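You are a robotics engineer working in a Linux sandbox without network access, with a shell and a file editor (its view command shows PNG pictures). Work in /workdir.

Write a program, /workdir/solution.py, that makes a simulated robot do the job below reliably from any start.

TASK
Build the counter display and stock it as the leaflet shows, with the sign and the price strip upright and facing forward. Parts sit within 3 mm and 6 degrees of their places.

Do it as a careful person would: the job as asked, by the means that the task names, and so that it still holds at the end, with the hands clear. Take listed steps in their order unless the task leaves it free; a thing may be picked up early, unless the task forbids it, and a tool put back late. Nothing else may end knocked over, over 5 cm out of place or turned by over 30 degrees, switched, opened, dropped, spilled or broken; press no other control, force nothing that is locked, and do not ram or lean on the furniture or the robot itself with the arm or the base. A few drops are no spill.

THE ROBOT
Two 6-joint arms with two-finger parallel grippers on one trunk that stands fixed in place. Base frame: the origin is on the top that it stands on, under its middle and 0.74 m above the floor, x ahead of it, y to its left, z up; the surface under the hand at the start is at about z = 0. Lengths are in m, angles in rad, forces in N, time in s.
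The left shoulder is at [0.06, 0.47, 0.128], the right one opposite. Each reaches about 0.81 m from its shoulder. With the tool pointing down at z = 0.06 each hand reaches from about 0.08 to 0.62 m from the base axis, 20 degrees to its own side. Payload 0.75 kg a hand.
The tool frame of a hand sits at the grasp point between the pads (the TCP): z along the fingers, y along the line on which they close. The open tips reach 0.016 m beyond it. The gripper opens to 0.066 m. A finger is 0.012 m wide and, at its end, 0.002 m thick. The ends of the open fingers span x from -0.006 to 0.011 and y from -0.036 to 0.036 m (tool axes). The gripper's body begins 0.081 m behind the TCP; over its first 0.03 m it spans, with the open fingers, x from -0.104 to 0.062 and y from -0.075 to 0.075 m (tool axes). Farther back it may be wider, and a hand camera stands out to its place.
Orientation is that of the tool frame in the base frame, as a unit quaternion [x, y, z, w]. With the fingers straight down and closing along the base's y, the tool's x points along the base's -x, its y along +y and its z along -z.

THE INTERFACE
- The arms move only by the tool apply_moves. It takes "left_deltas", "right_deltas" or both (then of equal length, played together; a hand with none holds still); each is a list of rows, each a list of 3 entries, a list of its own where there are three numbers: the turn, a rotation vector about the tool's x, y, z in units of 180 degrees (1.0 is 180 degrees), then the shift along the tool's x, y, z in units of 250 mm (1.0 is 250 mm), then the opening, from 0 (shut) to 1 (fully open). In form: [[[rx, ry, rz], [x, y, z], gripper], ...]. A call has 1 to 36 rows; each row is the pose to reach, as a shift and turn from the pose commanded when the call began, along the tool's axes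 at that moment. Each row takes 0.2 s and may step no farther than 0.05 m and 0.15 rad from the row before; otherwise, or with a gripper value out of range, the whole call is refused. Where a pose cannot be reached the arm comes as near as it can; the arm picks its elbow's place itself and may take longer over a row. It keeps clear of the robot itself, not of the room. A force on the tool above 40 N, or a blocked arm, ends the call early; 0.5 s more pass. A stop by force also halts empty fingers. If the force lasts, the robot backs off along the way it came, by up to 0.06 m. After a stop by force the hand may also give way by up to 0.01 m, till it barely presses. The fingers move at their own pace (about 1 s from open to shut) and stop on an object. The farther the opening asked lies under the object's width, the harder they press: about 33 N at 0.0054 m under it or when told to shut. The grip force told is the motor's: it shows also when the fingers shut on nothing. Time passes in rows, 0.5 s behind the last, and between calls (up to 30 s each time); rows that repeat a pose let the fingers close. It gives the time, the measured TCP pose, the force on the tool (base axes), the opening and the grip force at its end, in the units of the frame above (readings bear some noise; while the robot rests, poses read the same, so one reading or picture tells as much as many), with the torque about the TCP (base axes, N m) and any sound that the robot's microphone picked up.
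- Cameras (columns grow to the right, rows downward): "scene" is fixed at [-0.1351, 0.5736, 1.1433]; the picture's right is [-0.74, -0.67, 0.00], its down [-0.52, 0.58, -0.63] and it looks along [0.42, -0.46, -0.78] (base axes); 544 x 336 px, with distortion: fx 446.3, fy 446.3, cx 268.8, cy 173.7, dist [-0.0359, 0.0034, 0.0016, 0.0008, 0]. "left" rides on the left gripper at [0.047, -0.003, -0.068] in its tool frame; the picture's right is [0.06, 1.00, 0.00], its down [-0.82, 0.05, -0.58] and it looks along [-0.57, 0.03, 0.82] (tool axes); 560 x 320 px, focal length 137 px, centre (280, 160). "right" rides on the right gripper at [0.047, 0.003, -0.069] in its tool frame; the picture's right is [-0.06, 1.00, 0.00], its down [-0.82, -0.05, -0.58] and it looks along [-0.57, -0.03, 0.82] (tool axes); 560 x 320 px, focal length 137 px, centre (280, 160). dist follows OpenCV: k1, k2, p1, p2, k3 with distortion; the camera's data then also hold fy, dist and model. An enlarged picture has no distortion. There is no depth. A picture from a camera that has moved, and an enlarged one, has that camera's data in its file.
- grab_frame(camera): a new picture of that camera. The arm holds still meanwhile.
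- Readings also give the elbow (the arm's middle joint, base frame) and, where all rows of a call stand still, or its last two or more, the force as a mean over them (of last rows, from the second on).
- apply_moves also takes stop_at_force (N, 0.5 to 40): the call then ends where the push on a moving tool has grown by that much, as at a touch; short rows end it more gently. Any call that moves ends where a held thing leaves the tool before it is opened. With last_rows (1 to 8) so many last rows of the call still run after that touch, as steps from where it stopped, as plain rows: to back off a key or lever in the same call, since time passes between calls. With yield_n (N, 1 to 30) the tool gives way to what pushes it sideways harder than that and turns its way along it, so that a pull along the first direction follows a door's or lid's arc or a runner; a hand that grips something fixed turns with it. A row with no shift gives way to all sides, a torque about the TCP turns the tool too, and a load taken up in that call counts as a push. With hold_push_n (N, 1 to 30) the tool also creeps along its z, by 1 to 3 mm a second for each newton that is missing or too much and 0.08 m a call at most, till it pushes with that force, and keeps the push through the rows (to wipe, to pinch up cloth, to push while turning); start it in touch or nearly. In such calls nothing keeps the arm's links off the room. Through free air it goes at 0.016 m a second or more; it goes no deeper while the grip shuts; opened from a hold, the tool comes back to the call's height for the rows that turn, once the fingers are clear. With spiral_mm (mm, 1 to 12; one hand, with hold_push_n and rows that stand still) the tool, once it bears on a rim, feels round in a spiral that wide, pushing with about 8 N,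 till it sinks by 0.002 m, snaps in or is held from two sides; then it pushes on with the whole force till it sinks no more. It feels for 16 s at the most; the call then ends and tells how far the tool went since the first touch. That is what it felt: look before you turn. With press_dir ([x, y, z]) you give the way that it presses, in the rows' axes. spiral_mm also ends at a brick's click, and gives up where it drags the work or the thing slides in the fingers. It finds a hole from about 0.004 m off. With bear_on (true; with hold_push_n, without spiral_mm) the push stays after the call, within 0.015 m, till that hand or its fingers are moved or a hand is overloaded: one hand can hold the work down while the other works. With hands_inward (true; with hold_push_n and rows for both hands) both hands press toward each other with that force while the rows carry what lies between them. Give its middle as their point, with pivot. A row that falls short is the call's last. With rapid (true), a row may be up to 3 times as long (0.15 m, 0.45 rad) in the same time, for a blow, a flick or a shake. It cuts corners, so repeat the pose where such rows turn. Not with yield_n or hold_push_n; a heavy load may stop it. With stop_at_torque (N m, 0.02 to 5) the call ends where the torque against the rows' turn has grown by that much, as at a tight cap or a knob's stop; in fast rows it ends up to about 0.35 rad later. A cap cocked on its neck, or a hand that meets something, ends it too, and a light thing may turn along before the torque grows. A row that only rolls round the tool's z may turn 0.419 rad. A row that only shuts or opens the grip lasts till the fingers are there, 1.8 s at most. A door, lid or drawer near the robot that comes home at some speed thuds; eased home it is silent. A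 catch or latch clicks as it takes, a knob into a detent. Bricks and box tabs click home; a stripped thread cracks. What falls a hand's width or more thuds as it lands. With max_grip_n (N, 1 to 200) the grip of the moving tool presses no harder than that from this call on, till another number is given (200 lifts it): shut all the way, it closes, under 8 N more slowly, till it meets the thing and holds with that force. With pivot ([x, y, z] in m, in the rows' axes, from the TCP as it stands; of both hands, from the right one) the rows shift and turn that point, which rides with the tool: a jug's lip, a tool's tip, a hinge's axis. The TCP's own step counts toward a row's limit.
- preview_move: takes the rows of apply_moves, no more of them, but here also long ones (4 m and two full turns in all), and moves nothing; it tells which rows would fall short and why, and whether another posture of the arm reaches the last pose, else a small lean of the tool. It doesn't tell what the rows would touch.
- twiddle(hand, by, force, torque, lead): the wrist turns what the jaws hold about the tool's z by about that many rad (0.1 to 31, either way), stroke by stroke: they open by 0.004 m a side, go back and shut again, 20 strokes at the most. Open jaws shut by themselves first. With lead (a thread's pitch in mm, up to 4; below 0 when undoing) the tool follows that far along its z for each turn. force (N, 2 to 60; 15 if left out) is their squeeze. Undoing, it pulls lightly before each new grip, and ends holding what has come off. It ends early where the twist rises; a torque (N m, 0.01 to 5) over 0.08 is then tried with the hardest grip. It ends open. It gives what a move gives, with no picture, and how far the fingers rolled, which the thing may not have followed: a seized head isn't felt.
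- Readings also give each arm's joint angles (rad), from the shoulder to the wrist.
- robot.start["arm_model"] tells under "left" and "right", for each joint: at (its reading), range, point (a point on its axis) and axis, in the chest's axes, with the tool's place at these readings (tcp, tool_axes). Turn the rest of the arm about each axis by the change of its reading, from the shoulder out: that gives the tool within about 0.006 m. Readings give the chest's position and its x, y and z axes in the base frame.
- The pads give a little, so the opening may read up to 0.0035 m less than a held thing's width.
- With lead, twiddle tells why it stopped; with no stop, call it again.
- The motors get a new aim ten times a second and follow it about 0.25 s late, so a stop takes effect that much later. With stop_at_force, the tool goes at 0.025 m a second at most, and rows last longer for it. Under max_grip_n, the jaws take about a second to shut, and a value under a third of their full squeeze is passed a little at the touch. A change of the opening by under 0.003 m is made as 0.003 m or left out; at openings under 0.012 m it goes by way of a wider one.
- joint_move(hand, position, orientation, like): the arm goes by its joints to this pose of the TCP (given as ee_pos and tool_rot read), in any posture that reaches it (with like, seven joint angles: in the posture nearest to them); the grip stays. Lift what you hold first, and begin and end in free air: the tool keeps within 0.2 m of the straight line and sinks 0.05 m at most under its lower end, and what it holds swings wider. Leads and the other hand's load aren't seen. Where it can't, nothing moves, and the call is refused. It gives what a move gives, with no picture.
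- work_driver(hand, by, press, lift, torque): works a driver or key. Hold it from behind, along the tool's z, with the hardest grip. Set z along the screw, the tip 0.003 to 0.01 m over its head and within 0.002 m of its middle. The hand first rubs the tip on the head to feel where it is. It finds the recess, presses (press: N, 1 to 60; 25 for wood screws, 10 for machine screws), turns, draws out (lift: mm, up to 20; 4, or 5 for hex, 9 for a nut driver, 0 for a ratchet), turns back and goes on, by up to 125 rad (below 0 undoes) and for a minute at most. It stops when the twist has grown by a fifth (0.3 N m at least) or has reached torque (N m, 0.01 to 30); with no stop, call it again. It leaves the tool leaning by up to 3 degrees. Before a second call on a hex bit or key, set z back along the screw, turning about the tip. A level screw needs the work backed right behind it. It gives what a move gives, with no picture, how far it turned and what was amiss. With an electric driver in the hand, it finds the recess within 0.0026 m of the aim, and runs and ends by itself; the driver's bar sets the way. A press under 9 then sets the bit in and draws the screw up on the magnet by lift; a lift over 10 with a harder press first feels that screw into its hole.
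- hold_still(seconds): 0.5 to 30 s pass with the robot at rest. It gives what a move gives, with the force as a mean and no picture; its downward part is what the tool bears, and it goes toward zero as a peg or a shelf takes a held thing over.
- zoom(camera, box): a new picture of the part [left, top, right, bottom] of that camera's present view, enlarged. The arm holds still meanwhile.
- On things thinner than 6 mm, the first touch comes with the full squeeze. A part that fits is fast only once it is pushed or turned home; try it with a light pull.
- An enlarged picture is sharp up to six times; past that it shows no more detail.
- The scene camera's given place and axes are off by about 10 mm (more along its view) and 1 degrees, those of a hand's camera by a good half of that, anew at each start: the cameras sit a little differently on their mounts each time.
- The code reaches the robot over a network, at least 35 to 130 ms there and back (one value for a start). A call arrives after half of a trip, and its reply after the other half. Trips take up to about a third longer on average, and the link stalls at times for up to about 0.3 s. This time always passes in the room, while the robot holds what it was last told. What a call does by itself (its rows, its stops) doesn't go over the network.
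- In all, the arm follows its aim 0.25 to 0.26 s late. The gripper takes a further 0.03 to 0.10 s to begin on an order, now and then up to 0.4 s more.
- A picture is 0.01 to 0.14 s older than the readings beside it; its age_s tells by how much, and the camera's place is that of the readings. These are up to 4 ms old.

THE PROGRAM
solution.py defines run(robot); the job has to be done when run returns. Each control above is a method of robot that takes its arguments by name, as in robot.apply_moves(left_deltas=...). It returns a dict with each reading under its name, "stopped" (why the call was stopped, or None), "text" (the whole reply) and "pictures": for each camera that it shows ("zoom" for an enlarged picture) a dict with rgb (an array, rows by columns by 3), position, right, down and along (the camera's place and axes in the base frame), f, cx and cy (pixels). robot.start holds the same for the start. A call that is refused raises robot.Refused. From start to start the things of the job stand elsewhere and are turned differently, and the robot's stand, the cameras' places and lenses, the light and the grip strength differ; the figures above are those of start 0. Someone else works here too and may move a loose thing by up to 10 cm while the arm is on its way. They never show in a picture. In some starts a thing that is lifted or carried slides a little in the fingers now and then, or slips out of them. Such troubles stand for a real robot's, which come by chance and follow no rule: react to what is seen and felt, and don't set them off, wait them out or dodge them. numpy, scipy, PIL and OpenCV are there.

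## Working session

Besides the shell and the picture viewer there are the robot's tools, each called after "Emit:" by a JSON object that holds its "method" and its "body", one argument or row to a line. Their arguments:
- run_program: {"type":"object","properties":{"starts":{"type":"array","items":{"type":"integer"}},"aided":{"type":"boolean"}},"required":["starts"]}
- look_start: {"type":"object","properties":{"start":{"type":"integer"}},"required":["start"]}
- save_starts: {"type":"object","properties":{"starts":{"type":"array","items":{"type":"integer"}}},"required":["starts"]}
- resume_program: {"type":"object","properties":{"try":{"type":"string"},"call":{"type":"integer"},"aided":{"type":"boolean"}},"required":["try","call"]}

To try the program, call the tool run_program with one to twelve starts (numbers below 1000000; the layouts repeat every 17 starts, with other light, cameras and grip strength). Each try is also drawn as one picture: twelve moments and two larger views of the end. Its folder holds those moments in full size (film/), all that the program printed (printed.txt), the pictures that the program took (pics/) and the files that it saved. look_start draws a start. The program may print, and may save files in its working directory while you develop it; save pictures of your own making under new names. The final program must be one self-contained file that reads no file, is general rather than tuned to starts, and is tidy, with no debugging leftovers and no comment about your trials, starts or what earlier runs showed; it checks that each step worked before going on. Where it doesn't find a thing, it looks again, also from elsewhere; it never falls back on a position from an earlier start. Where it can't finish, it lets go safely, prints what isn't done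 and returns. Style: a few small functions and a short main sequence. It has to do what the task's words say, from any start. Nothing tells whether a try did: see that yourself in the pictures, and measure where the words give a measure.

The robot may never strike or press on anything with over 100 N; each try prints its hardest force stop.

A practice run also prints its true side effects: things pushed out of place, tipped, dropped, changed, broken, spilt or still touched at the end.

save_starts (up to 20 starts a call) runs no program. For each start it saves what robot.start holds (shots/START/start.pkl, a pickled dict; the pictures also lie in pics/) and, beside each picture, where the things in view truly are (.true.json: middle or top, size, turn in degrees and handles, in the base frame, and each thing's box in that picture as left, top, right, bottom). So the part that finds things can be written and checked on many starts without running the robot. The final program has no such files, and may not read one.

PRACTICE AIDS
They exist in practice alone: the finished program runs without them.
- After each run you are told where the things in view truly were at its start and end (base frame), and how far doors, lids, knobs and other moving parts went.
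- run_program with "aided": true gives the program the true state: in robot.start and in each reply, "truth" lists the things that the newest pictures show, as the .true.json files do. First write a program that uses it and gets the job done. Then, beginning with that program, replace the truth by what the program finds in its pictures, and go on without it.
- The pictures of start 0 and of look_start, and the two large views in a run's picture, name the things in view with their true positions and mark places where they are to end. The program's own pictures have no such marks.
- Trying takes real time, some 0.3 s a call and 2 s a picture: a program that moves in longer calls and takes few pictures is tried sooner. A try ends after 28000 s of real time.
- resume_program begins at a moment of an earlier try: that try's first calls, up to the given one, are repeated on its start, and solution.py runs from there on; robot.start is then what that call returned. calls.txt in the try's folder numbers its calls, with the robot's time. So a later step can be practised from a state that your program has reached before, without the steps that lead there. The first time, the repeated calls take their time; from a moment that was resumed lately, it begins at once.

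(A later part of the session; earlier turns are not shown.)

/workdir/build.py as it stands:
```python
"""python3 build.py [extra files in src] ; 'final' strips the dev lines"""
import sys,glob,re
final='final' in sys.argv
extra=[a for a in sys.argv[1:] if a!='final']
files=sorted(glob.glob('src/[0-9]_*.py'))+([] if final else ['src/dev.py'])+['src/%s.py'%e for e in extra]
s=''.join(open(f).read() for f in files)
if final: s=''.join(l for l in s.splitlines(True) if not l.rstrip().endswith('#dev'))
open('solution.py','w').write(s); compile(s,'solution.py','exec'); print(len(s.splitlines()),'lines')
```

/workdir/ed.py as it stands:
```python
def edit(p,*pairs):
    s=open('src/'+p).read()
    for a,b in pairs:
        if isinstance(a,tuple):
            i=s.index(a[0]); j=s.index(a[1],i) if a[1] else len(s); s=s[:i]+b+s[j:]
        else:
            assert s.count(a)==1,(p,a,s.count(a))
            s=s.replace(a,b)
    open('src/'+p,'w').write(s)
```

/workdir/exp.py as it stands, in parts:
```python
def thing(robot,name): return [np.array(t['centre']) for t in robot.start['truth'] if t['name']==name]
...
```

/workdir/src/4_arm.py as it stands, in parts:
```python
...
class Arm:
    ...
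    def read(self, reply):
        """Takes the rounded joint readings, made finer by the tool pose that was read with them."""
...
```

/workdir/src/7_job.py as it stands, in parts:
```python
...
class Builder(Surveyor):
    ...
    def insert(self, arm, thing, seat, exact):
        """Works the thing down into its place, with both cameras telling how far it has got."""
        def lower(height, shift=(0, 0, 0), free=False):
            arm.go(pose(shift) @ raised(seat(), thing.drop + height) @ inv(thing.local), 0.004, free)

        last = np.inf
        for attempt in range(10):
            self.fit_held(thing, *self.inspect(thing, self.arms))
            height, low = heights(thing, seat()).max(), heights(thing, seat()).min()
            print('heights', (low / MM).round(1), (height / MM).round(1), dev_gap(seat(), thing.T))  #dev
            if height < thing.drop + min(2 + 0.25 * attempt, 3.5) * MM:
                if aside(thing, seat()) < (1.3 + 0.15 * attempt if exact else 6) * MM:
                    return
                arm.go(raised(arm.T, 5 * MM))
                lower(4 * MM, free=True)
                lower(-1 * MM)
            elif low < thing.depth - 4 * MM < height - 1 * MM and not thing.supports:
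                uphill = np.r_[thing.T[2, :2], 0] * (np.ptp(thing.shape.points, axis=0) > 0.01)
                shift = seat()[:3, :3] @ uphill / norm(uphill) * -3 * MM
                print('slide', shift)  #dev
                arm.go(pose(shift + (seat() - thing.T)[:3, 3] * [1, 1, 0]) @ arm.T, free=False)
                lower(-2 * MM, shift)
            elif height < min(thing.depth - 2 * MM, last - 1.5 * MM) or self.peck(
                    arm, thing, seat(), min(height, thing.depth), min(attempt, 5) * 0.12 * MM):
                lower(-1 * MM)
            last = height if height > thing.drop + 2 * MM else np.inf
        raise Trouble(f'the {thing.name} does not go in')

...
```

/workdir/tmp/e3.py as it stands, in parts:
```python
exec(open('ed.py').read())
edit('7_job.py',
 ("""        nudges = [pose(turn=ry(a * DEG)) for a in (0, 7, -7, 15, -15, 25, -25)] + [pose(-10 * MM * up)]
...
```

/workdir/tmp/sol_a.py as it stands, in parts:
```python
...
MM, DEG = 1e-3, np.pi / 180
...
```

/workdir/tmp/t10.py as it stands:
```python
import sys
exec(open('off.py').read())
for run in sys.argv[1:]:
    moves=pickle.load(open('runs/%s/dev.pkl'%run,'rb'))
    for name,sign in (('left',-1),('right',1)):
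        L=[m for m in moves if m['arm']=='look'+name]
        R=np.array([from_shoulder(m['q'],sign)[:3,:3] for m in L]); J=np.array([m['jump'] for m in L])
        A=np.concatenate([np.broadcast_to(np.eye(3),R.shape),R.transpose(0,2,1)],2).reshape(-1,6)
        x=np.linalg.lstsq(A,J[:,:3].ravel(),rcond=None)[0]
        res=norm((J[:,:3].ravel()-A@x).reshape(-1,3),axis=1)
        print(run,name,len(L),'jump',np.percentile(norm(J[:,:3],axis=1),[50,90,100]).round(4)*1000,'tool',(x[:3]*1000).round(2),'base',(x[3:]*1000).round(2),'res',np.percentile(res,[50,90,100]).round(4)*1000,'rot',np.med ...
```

```bash
cd /workdir; python3 - <<'E'
exec(open('ed.py').read())
edit('7_job.py',
("min(attempt, 5) * 0.12 * MM):","min(attempt, 5) * (0.3 if thing.round else 0.12) * MM):"))
E
python3 build.py; awk 'length>120 && !/#dev$/' src/[0-9]*.py
```

```text
1713 lines
                    arm, thing, seat(), min(height, thing.depth), min(attempt, 5) * (0.3 if thing.round else 0.12) * MM):
```

Emit:
{"method": "run_program", "body": {
  "starts": [127,137,142,143]
}}

```text
start 127: the program ran to its end; ended at 1686 s after 984 calls; force stops 0; side effects: none; picture: runs/036_start127/film.png
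truly, at the start (base frame, m): stepped side middle [0.301, 0.361, 0.076], turned 0.0 degrees; stepped side middle [0.371, 0.361, 0.076], turned 0.0 degrees; blue header sign middle [0.441, 0.365, 0.047], turned -90.0 degrees; yellow price strip middle [0.241, 0.365, 0.022], turned -90.0 degrees; white step board middle [0.124, -0.186, 0.007], turned -38.0 degrees; green step board middle [0.291, -0.21, 0.007], turned -92.0 degrees; red balm jar middle [0.26, -0.368, 0.017], turned -171.0 degrees; sealed spray middle [0.575, 0.062, 0.039], turned 120.0 degrees; orange balm jar middle [0.493, 0.018, 0.017], turned -79.0 degrees; sealed spray middle [0.451, 0.14, 0.039], turned -108.0 degrees; teal balm jar middle [0.355, -0.379, 0.017], turned -12.0 degrees; sealed spray middle [0.422, -0.133, 0.039], turned -179.0 degrees; purple balm jar middle [0.141, 0.129, 0.017], turned -138.0 degrees; sealed spray middle [0.452, -0.336, 0.039], turned 27.0 degrees; black plug middle [0.421, -0.615, 0.007], turned 90.0 degrees; blue coupling middle [0.311, -0.612, 0.008], turned 90.0 degrees
truly, at the end (base frame, m): stepped side middle [0.328, -0.025, 0.078], turned -90.0 degrees; stepped side middle [0.328, 0.185, 0.078], turned -90.0 degrees; blue header sign middle [0.378, 0.079, 0.153], turned -90.0 degrees; yellow price strip middle [0.252, 0.079, 0.024], turned -90.0 degrees; white step board middle [0.292, 0.079, 0.049], turned -90.0 degrees; green step board middle [0.343, 0.08, 0.089], turned 90.0 degrees; red balm jar middle [0.293, 0.154, 0.064], turned -4.0 degrees; sealed spray middle [0.344, 0.104, 0.126], turned -133.0 degrees; orange balm jar middle [0.293, 0.104, 0.064], turned -93.0 degrees; sealed spray middle [0.343, 0.154, 0.126], turned -1.0 degrees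; teal balm jar middle [0.293, 0.055, 0.064], turned -175.0 degrees; sealed spray middle [0.343, 0.054, 0.126], turned -151.0 degrees; purple balm jar middle [0.293, 0.004, 0.064], turned 19.0 degrees; sealed spray middle [0.343, 0.004, 0.126], turned 144.0 degrees; blue coupling middle [0.311, -0.612, 0.008], turned 90.0 degrees; black plug middle [0.421, -0.615, 0.007], turned 90.0 degrees

start 137: the program ran to its end; ended at 1842 s after 1059 calls; force stops 0; side effects: none; picture: runs/036_start137/film.png
truly, at the start (base frame, m): stepped side middle [0.351, 0.211, 0.076], turned 0.0 degrees; stepped side middle [0.421, 0.211, 0.076], turned 0.0 degrees; blue header sign middle [0.491, 0.215, 0.047], turned -90.0 degrees; yellow price strip middle [0.291, 0.215, 0.022], turned -90.0 degrees; white step board middle [0.235, -0.365, 0.007], turned 113.0 degrees; green step board middle [0.381, -0.353, 0.007], turned -102.0 degrees; red balm jar middle [0.189, -0.093, 0.017], turned -31.0 degrees; sealed spray middle [0.475, -0.444, 0.039], turned 137.0 degrees; orange balm jar middle [0.517, 0.035, 0.017], turned 65.0 degrees; sealed spray middle [0.515, -0.029, 0.039], turned 50.0 degrees; teal balm jar middle [0.518, -0.101, 0.017], turned -139.0 degrees; sealed spray middle [0.487, -0.371, 0.039], turned -63.0 degrees; purple balm jar middle [0.488, -0.239, 0.017], turned -109.0 degrees; sealed spray middle [0.37, -0.515, 0.039], turned -171.0 degrees; display plinth middle [0.366, -0.07, 0.01], turned -90.0 degrees; spindle middle [0.486, 0.55, 0.048], turned 90.0 degrees
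truly, at the end (base frame, m): stepped side middle [0.378, -0.175, 0.078], turned -90.0 degrees; stepped side middle [0.378, 0.035, 0.078], turned -90.0 degrees; blue header sign middle [0.428, -0.071, 0.153], turned -90.0 degrees; yellow price strip middle [0.302, -0.07, 0.024], turned -90.0 degrees; white step board middle [0.343, -0.07, 0.049], turned -90.0 degrees; green step board middle [0.393, -0.069, 0.089], turned -90.0 degrees; red balm jar middle [0.343, 0.005, 0.064], turned 60.0 degrees; sealed spray middle [0.394, -0.095, 0.126], turned -83.0 degrees; orange balm jar middle [0.343, -0.046, 0.064], turned 156.0 degrees; sealed spray middle [0.393, 0.006, 0.126], turned 40.0 degrees; teal balm jar middle [0.343, -0.094, 0.064], turned -129.0 degrees; sealed spray middle [0.393, -0.044, 0.126], turned 67.0 degrees; purple balm jar middle [0.343, -0.144, 0.064], turned -148.0 degrees; sealed spray middle [0.394, -0.144, 0.126], turned 28.0 degrees; spindle middle [0.486, 0.55, 0.048], turned 90.0 degrees; green crossbar middle [0.386, 0.58, 0.008], turned -86.0 degrees

start 142: the program ran to its end; ended at 2016 s after 1129 calls; force stops 0; side effects: none; picture: runs/036_start142/film.png
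truly, at the start (base frame, m): stepped side middle [0.301, 0.261, 0.076], turned 0.0 degrees; stepped side middle [0.371, 0.261, 0.076], turned 0.0 degrees; blue header sign middle [0.441, 0.265, 0.047], turned -90.0 degrees; yellow price strip middle [0.241, 0.265, 0.022], turned -90.0 degrees; white step board middle [0.217, -0.313, 0.007], turned -84.0 degrees; green step board middle [0.299, -0.329, 0.007], turned -91.0 degrees; red balm jar middle [0.137, -0.053, 0.017], turned 162.0 degrees; orange balm jar middle [0.058, -0.214, 0.017], turned -100.0 degrees; sealed spray middle [0.538, -0.096, 0.039], turned 143.0 degrees; teal balm jar middle [0.435, -0.134, 0.017], turned 154.0 degrees; sealed spray middle [0.356, -0.347, 0.039], turned -4.0 degrees; purple balm jar middle [0.383, -0.248, 0.017], turned -169.0 degrees; sealed spray middle [0.362, -0.437, 0.039], turned 20.0 degrees; display plinth middle [0.316, -0.02, 0.01], turned -90.0 degrees; display leaflet middle [0.593, -0.349, 0.133], turned -91.0 degrees
truly, at the end (base frame, m): stepped side middle [0.327, -0.124, 0.078], turned -90.0 degrees; stepped side middle [0.328, 0.085, 0.078], turned -90.0 degrees; blue header sign middle [0.377, -0.018, 0.153], turned -90.0 degrees; yellow price strip middle [0.252, -0.02, 0.024], turned -90.0 degrees; white step board middle [0.293, -0.019, 0.049], turned 90.0 degrees; green step board middle [0.341, -0.02, 0.089], turned -90.0 degrees; red balm jar middle [0.294, 0.056, 0.064], turned -109.0 degrees; sealed spray middle [0.342, 0.004, 0.126], turned 24.0 degrees; orange balm jar middle [0.293, 0.007, 0.064], turned 110.0 degrees; sealed spray middle [0.341, 0.056, 0.126], turned 82.0 degrees; teal balm jar middle [0.293, -0.043, 0.064], turned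 73.0 degrees; sealed spray middle [0.342, -0.045, 0.126], turned 176.0 degrees; purple balm jar middle [0.293, -0.093, 0.064], turned 130.0 degrees; sealed spray middle [0.342, -0.095, 0.126], turned -170.0 degrees; spindle middle [0.436, 0.6, 0.048], turned 90.0 degrees; green crossbar middle [0.336, 0.63, 0.008], turned -86.0 degrees
Trouble: the green board is not where it was

start 143: the program ran to its end; ended at 1854 s after 1023 calls; force stops 0; side effects: none; picture: runs/036_start143/film.png
truly, at the start (base frame, m): stepped side middle [0.351, 0.311, 0.076], turned 0.0 degrees; stepped side middle [0.421, 0.311, 0.076], turned 0.0 degrees; blue header sign middle [0.491, 0.315, 0.047], turned -90.0 degrees; yellow price strip middle [0.291, 0.315, 0.022], turned -90.0 degrees; white step board middle [0.137, -0.221, 0.007], turned 65.0 degrees; green step board middle [0.374, -0.309, 0.007], turned -88.0 degrees; red balm jar middle [0.528, -0.024, 0.017], turned 6.0 degrees; sealed spray middle [0.577, 0.051, 0.039], turned -166.0 degrees; orange balm jar middle [0.506, 0.11, 0.017], turned 113.0 degrees; sealed spray middle [0.442, -0.227, 0.039], turned -39.0 degrees; teal balm jar middle [0.455, -0.342, 0.017], turned 174.0 degrees; sealed spray middle [0.156, -0.025, 0.039], turned -103.0 degrees; purple balm jar middle [0.489, -0.166, 0.017], turned -21.0 degrees; sealed spray middle [0.455, -0.286, 0.039], turned -20.0 degrees; display plinth middle [0.366, 0.03, 0.01], turned -90.0 degrees; display leaflet middle [0.646, -0.293, 0.133], turned -89.0 degrees
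truly, at the end (base frame, m): stepped side middle [0.377, -0.074, 0.078], turned -90.0 degrees; stepped side middle [0.377, 0.136, 0.078], turned -90.0 degrees; blue header sign middle [0.427, 0.03, 0.153], turned -90.0 degrees; yellow price strip middle [0.302, 0.03, 0.024], turned -90.0 degrees; white step board middle [0.342, 0.03, 0.049], turned -90.0 degrees; green step board middle [0.392, 0.031, 0.089], turned -90.0 degrees; red balm jar middle [0.342, 0.105, 0.064], turned -3.0 degrees; sealed spray middle [0.391, 0.056, 0.126], turned -84.0 degrees; orange balm jar middle [0.342, 0.055, 0.064], turned -117.0 degrees; sealed spray middle [0.392, 0.006, 0.126], turned 33.0 degrees; teal balm jar middle [0.343, 0.005, 0.064], turned -106.0 degrees; sealed spray middle [0.392, 0.105, 0.126], turned -3.0 degrees; purple balm jar middle [0.343, -0.044, 0.064], turned 23.0 degrees; sealed spray middle [0.393, -0.044, 0.126], turned 121.0 degrees; blue coupling middle [0.361, -0.662, 0.008], turned 90.0 degrees; spindle middle [0.486, 0.65, 0.048], turned 90.0 degrees
Trouble: the purple jar is not where it was
```

```bash
cd /workdir; for r in 035_start127 035_start140 035_start141 036_start127 036_start137 036_start142 036_start143; do echo $r heights $(grep -c heights runs/$r/log.txt) pecks $(grep -c "peck" runs/$r/log.txt) troubles $(grep -c Trouble runs/$r/log.txt) stand $(grep -c " stand " runs/$r/log.txt) cal $(grep -c " cal " runs/$r/log.txt) $(tail -1 runs/$r/log.txt); done; python3 - 036_start127 036_start137 036_start142 < tmp/t10.py; grep -A15 " review" runs/036_start127/log.txt | tail -18; grep " off " runs/036_start127/log.txt | sed -n '9,10p;$p';  grep " off " runs/035_start127/log.txt | sed -n '9,10p;$p'
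```

```text
035_start127 heights 67 pecks 120 troubles 5 stand 0 cal 28 2447 #190review
035_start140 heights 31 pecks 18 troubles 0 stand 0 cal 28 1326 #127review
035_start141 heights 28 pecks 17 troubles 0 stand 0 cal 30 1260 #118review
036_start127 heights 30 pecks 17 troubles 0 stand 0 cal 24 1545 #126review
036_start137 heights 33 pecks 25 troubles 0 stand 0 cal 35 1679 #134review
036_start142 heights 35 pecks 30 troubles 1 stand 0 cal 24 1805 #133review
036_start143 heights 29 pecks 20 troubles 1 stand 0 cal 19 1668 #121review
036_start127 left 145 jump [0.4 1.1 3.7] tool [ 0.02  0.01 -0.06] base [-0.01  0.05 -0.23] res [0.3 1.1 3.6] rot [-0.005 -0.004  0.003]
036_start127 right 128 jump [0.4 1.5 5.3] tool [ 0.08 -0.03 -0.12] base [ 0.03  0.06 -0.29] res [0.4 1.3 5. ] rot [0.007 0.002 0.004]
036_start137 left 130 jump [0.4 1.5 5.1] tool [ 0.04  0.05 -0.17] base [ 0.   -0.   -0.47] res [0.4 1.4 4.9] rot [-0.003  0.001 -0.   ]
036_start137 right 161 jump [0.4 1.3 4.2] tool [ 0.05  0.02 -0.08] base [-0.05 -0.   -0.25] res [0.3 1.5 4.1] rot [-0.     0.003  0.   ]
036_start142 left 143 jump [0.3 1.1 3.1] tool [ 0.06  0.01 -0.17] base [ 0.   -0.06 -0.29] res [0.3 1.1 2.9] rot [-0.003  0.003  0.   ]
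036_start142 right 161 jump [0.3 1.3 5.5] tool [ 0.06 -0.05 -0.14] base [-0.01  0.   -0.44] res [0.4 1.  5.2] rot [0.001 0.003 0.   ]
      review
      right side 0.83 [-0.3 -0.6 -0.4 | -0.2 0.7 0.1]
      left side 0.57 [1.6 -1.0 0.4 | -0.0 1.0 -0.0]
      white board 0.87 [-1.0 -0.1 0.4 | 0.1 -0.4 0.2]
      green board 0.60 [-0.5 0.3 -0.4 | 0.2 -0.1 0.2]
      price strip 1.00 [-1.1 -1.2 1.1 | -0.1 0.3 0.0]
      sign 0.84 [-1.5 -0.2 0.0 | -0.0 -0.3 -0.1]
      spray 0.64 [0.2 0.4 -0.2 | 1.1 0.4 0.2]
      spray 0.57 [1.5 -0.5 -0.3 | 0.0 -0.6 -0.6]
      spray 0.55 [0.9 -0.2 -0.5 | 0.4 -0.6 0.0]
      spray 0.62 [0.6 -0.1 -0.7 | 0.1 -0.2 -0.2]
      red jar 0.75 [1.9 -0.0 -0.0 | 0.2 -0.8 -0.0]
      orange jar 0.64 [1.6 -0.1 0.3 | 0.5 -0.7 0.1]
      teal jar 0.81 [1.0 0.3 0.6 | -0.8 -0.6 0.5]
      purple jar 0.90 [0.5 -0.1 -0.1 | 0.0 -0.2 -0.8]
1545       #126review
  59   off [1.7 1.4 1.4 1.4 1.4 1.1 0.8 0.6 1.9]
  73   off [0.1]
 125   off [0.9 1.1 3.9 1.1 2.1 0.9 0.4 1.  1.3]
  53   off [1.6 1.1 2.  1.5 0.7 1.5 1.6 1.5 0.8]
  62   off [0.1]
 105   off [0.9 2.3 6.3 2.1 0.7 1.1 1.  1.9 1.3]
```

View /workdir/runs/036_start127/film.png

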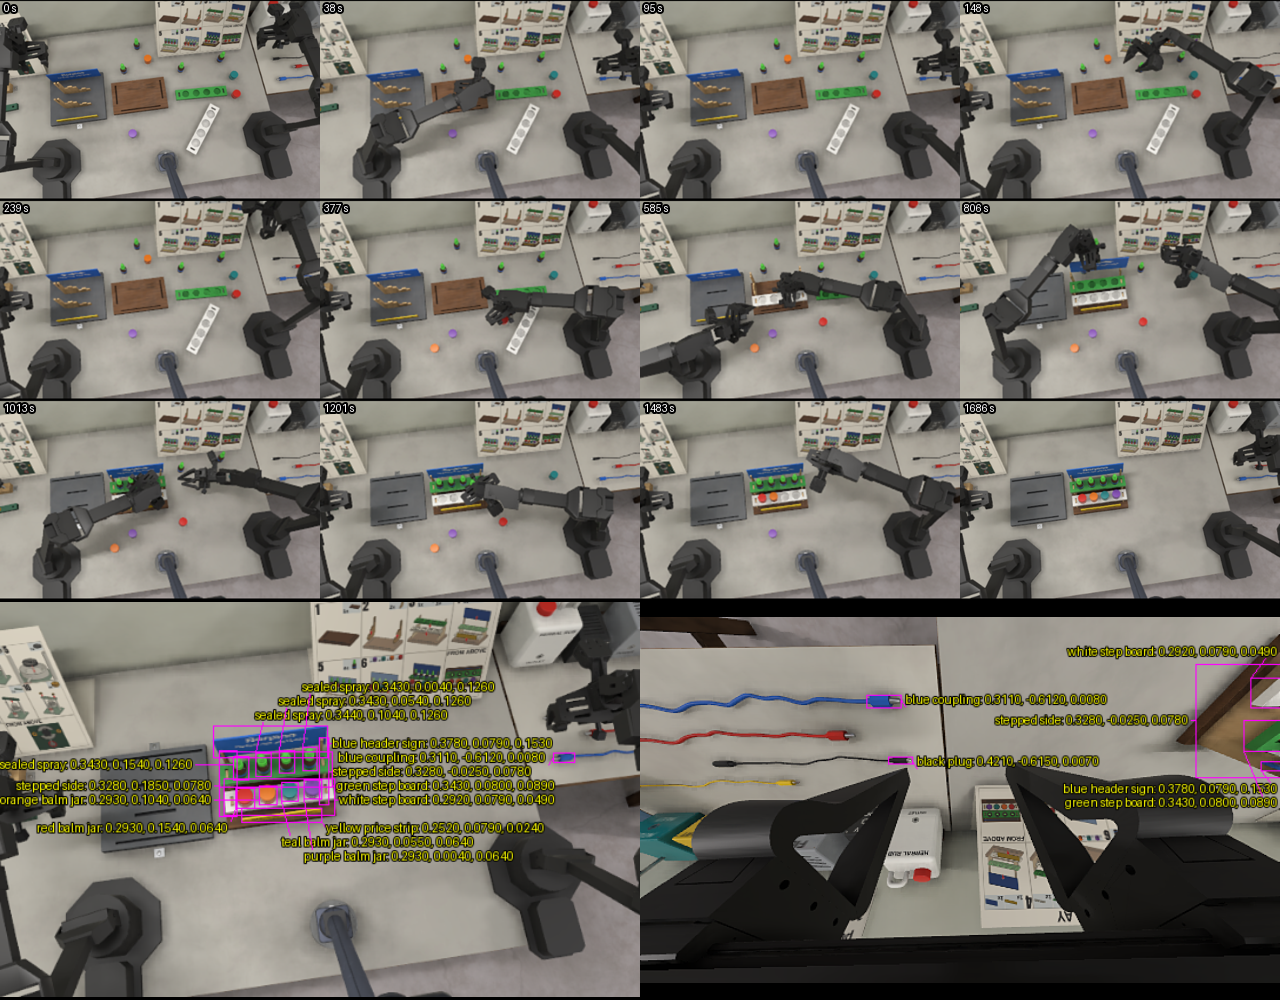

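```bash
cd /workdir; python3 - <<'E'
exec(open('ed.py').read())
edit('7_job.py',
("""                    arm, thing, seat(), min(height, thing.depth), min(attempt, 5) * (0.3 if thing.round else 0.12) * MM):
""","""                    arm, thing, seat(), min(height, thing.depth), min(attempt, 5) * widening):
"""),
("""        last = np.inf
        for attempt in range(10):""","""        last, widening = np.inf, (0.3 if thing.round else 0.12) * MM
        for attempt in range(10):"""))
E
cp -r src old/src_13; python3 build.py final; cp solution.py old/final_037.py; grep -nE "DEV|dev_|#dev|print\(|traceback|open\(|pickle" solution.py; awk 'length>120' solution.py; python3 -m pyflakes solution.py 2>&1 | head; cat src/1_geometry.py src/2_shapes.py | sed -n 1,400p
```

```text
1610 lines
1596:        print('Trouble:', trouble)
1610:            print(f'Not done: the {thing.name} is not in its place.')
python3.13: No module named pyflakes
"""Builds and stocks the counter display with two arms.

The arms first calibrate themselves on the plinth and survey the table. Each part is then picked up, carried and
worked into its seat, with both hand cameras telling where it is. After any trouble the table is surveyed anew.
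"""
import contextlib
import functools
import itertools
from collections import namedtuple

import cv2
import numpy as np
from numpy.linalg import inv, norm
from scipy.ndimage import map_coordinates
from scipy.optimize import differential_evolution, least_squares
from scipy.spatial import ConvexHull
from scipy.spatial.distance import cdist
from scipy.spatial.transform import Rotation

MM, DEG = 1e-3, np.pi / 180
RANDOM = np.random.default_rng(0)


class Trouble(Exception):
    """A step did not work."""


class Slip(Trouble):
    """A held thing has slipped from the fingers."""


# ---------------------------------------------------------------- poses (4 x 4 matrices)

def pose(place=(0, 0, 0), turn=np.eye(3)):
    T = np.eye(4)
    T[:3, :3], T[:3, 3] = turn, place
    return T


def apply(T, points):
    return np.asarray(points, float) @ T[:3, :3].T + T[:3, 3]


def twist(x):
    return pose(x[:3], cv2.Rodrigues(np.array(x[3:], float))[0])


def untwist(T):
    return np.r_[T[:3, 3], Rotation.from_matrix(T[:3, :3]).as_rotvec()]


def rx(a):
    return np.array([[1, 0, 0], [0, np.cos(a), -np.sin(a)], [0, np.sin(a), np.cos(a)]])


def ry(a):
    return np.array([[np.cos(a), 0, np.sin(a)], [0, 1, 0], [-np.sin(a), 0, np.cos(a)]])


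def rz(a):
    return np.array([[np.cos(a), -np.sin(a), 0], [np.sin(a), np.cos(a), 0], [0, 0, 1]])


def lean(azimuth, tilt, roll=0):
    """Tool axes whose fingers point `tilt` degrees off straight down, toward `azimuth`."""
    return rz(azimuth * DEG) @ ry(np.pi - tilt * DEG) @ rz(roll * DEG)


def raised(T, height):
    return pose((0, 0, height)) @ T


def spread(shift, turn):
    """Standard deviations of a pose, from mm and degrees."""
    return np.r_[np.ones(3) * shift * MM, np.ones(3) * turn * DEG]


# ---------------------------------------------------------------- shapes of the things (mm)

def box(x0, x1, y0, y1, z0, z1, colour=None, hollow=False):
    ring = [(x0, y0), (x1, y0), (x1, y1), (x0, y1)]
    return [(*p, z0) for p in ring], [(*p, z1) for p in ring], colour, hollow


def drum(r0, r1, z0, z1, colour=None, hollow=False, y=0):
    angles = np.arange(28) * np.pi / 14
    low, high = ([(r * np.cos(a), y + r * np.sin(a), z) for a in angles] for r, z in ((r0, z0), (r1, z1)))
    return low, high, colour, hollow


def edge_points(corners, hollow, pitch):
    """Evenly spaced points, with their tangents, along a part's edges; of a hollow part only its rim."""
    low, high = ((ring, np.roll(ring, 1, 0)) for ring in corners)
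    for a, b in itertools.chain(*(zip(*ends) for ends in ([high] if hollow else [corners, low, high]))):
        count = max(1, round(norm(b - a) / pitch))
        yield from ((a + (b - a) * (k + 0.5) / count, (b - a) / norm(b - a)) for k in range(count))


class Shape:
    """Convex parts of one colour each, and points with tangents along their edges. Probes are weighted points just
    inside and (below 0) just outside of the edges. The origin is the middle of the foot."""

    def __init__(self, *parts, pitch=4):
        self.parts, self.probes, edges, pairs = [], [], [], []
        for low, high, colour, hollow in parts:
            corners = np.array([low, high]) * MM
            planes = np.unique(ConvexHull(np.vstack(corners)).equations.round(6), axis=0)
            broad = np.ptp(np.vstack(corners), axis=0) > 6.5 * MM
            self.parts.append((planes, colour, hollow))
            for point, tangent in edge_points(corners, hollow, pitch * MM):
                edges.append((point, tangent))
                if colour not in (None, 'bottle') and broad[2] and not hollow:
                    outward = planes[np.abs(planes @ [*point, 1]) < 1e-5, :3].sum(0) * broad
                    pairs.append((point - 2 * MM * outward, point + 6 * MM * outward, tangent, colour))
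        self.points, self.tangents = np.array(edges).swapaxes(0, 1)
        self.centre = (self.points.min(0) + self.points.max(0)) / 2
        self.radius = norm(self.points - self.centre, axis=1).max() + 3 * MM
        self.add_probes([pair for pair in pairs if self.is_outside(pair[1])])

    def is_outside(self, point):
        return all((planes @ [*point, 1]).max() > 0 for planes, _, _ in self.parts)

    def add_probes(self, pairs):
        """Keeps some of the pairs of points astride the edges; those on edges of a rare direction weigh more."""
        pairs = pairs[::len(pairs) // 90 + 1]
        for inside, outside, tangent, colour in pairs:
            weight = sum((tangent @ pair[2]) ** 2 for pair in pairs) ** -0.5
            self.probes += [(inside, colour, weight), (outside, colour, -weight)]


WELLS = (75, 25, -25, -75)


def board_shape(colour, well):
    return Shape(box(-24, 24, -121, 121, 0, 14, colour),
                 *[box(-11, 11, y - 3.6, y + 3.6, 1, 14.05, colour, True) for y in (-105, 105)],
                 *[drum(well, well, 5, 14.05, colour, True, y) for y in WELLS])


def jar_shape(colour):
    return Shape(drum(17, 18, 0, 3.7, 'white'), drum(18, 18, 3.7, 20.7, colour), drum(18, 18, 20.7, 22.4, 'white'),
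                 drum(18, 18, 22.4, 33.7, colour), pitch=2.5)


def leaflet_shape():
    """A board that leans back from its front edge, known by five of its drawings: their colour, middle (across and
    up the board), half length, half height and slant."""
    foot, top = ([(x, -214, z), (193, -214, z), (193, 214, z), (x, 214, z)] for x, z in ((-6, 0), (147, 265)))
    shape = Shape((foot, top, None, False), pitch=50)
    for colour, across, up, length, height, slant in (
            ('green', 152, 82, 45, 11, 0), ('green', 56, 213, 33, 6, 0.2), ('blue', 58, 104, 32, 8, 0.2),
            ('blue', 158, 227, 31, 12, 0.2), ('brown', -150, 195, 38, 13, 0.2)):
        for u, v in itertools.product((-1.25, -0.8, -0.4, 0, 0.4, 0.8, 1.25), (-1.7, -0.5, 0.5, 1.7)):
            point = ry(30 * DEG) @ [0, -across - u * length, up + v * height - slant * u * length]
            shape.probes += [(point * MM, colour, 1 if max(abs(u), abs(v)) < 1 else -0.7)] * (min(abs(u), abs(v)) < 1)
    return shape


PLINTH = Shape(box(-76, 76, -125, 125, 0, 20, 'brown'), box(-66.55, -61.45, -91, 91, 6, 20.05, 'brown', True),
               *[box(-30.6, 60.6, y - 3.6, y + 3.6, 6, 20.05, 'brown', True) for y in (-105, 105)])
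SIDE = Shape(*[box(x0, x1, -3, 3, z0, z1, 'wood') for x0, x1, z0, z1 in (
    (-45, 45, 0, 20), (-65, 57, 14, 36), (-50, -30, 30, 49), (-15, 57, 30, 76), (0, 20, 70, 89),
    (36, 57, 70, 104), (36, 43.5, 100, 144), (48.5, 57, 100, 144))], pitch=3)
SIGN = Shape(box(-2, 2, -115, 115, 0, 85, 'blue'), box(2, 2.02, -115, 115, 0, 85, 'wood', True))
STRIP = Shape(box(-2, 2, -90, 90, 0, 36, 'yellow'), box(2, 2.02, -90, 90, 0, 36, 'wood', True), pitch=3)
SPRAY = Shape(drum(12.5, 15, 0, 2.7, 'bottle'), drum(15, 15, 2.7, 15.3, 'bottle'), drum(15, 15, 15.3, 24.5, 'blue'),
              drum(15, 15, 24.5, 33.3, 'bottle'), drum(15, 13.4, 33.3, 36.8, 'bottle'),
              drum(13.4, 7, 36.8, 42, 'bottle'), drum(10.1, 10.1, 43.5, 56.8, 'lime'),
              drum(8, 8, 56.8, 77.7, 'lime'), pitch=2.5)
LEAFLET = leaflet_shape()

# room to keep clear of: the rack, the camera's pole, the arms' feet, the next work places, the table before its survey
RACK = Shape(box(-235, 35, -135, 135, -4, 14), pitch=50)
POLE = Shape(drum(65, 65, 0, 70), drum(45, 45, 0, 900), pitch=1000)
ARM_BASE = Shape(drum(108, 108, 0, 25), pitch=1000)
NEIGHBOURS = Shape(box(-80, 500, 550, 900, 0, 150), box(-200, 500, -1000, -630, 0, 150), pitch=2000)
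UNSEEN = Shape(box(-700, 700, -900, 900, 0, 85), box(-85, 135, 160, 410, 0, 155), pitch=2000)


class Body:
    """Something with a pose, which may ride on another body or in a hand."""

    def __init__(self, T, shape=None, parent=None):
        self.shape = shape
        self.put(T, parent)

    @property
    def T(self):
        return self.local if self.parent is None else self.parent.T @ self.local

    def put(self, T, parent=None):
        self.parent, self.local = parent, T if parent is None else inv(parent.T) @ T

    def points(self, step=1):
        return apply(self.T, self.shape.points[::step])
```

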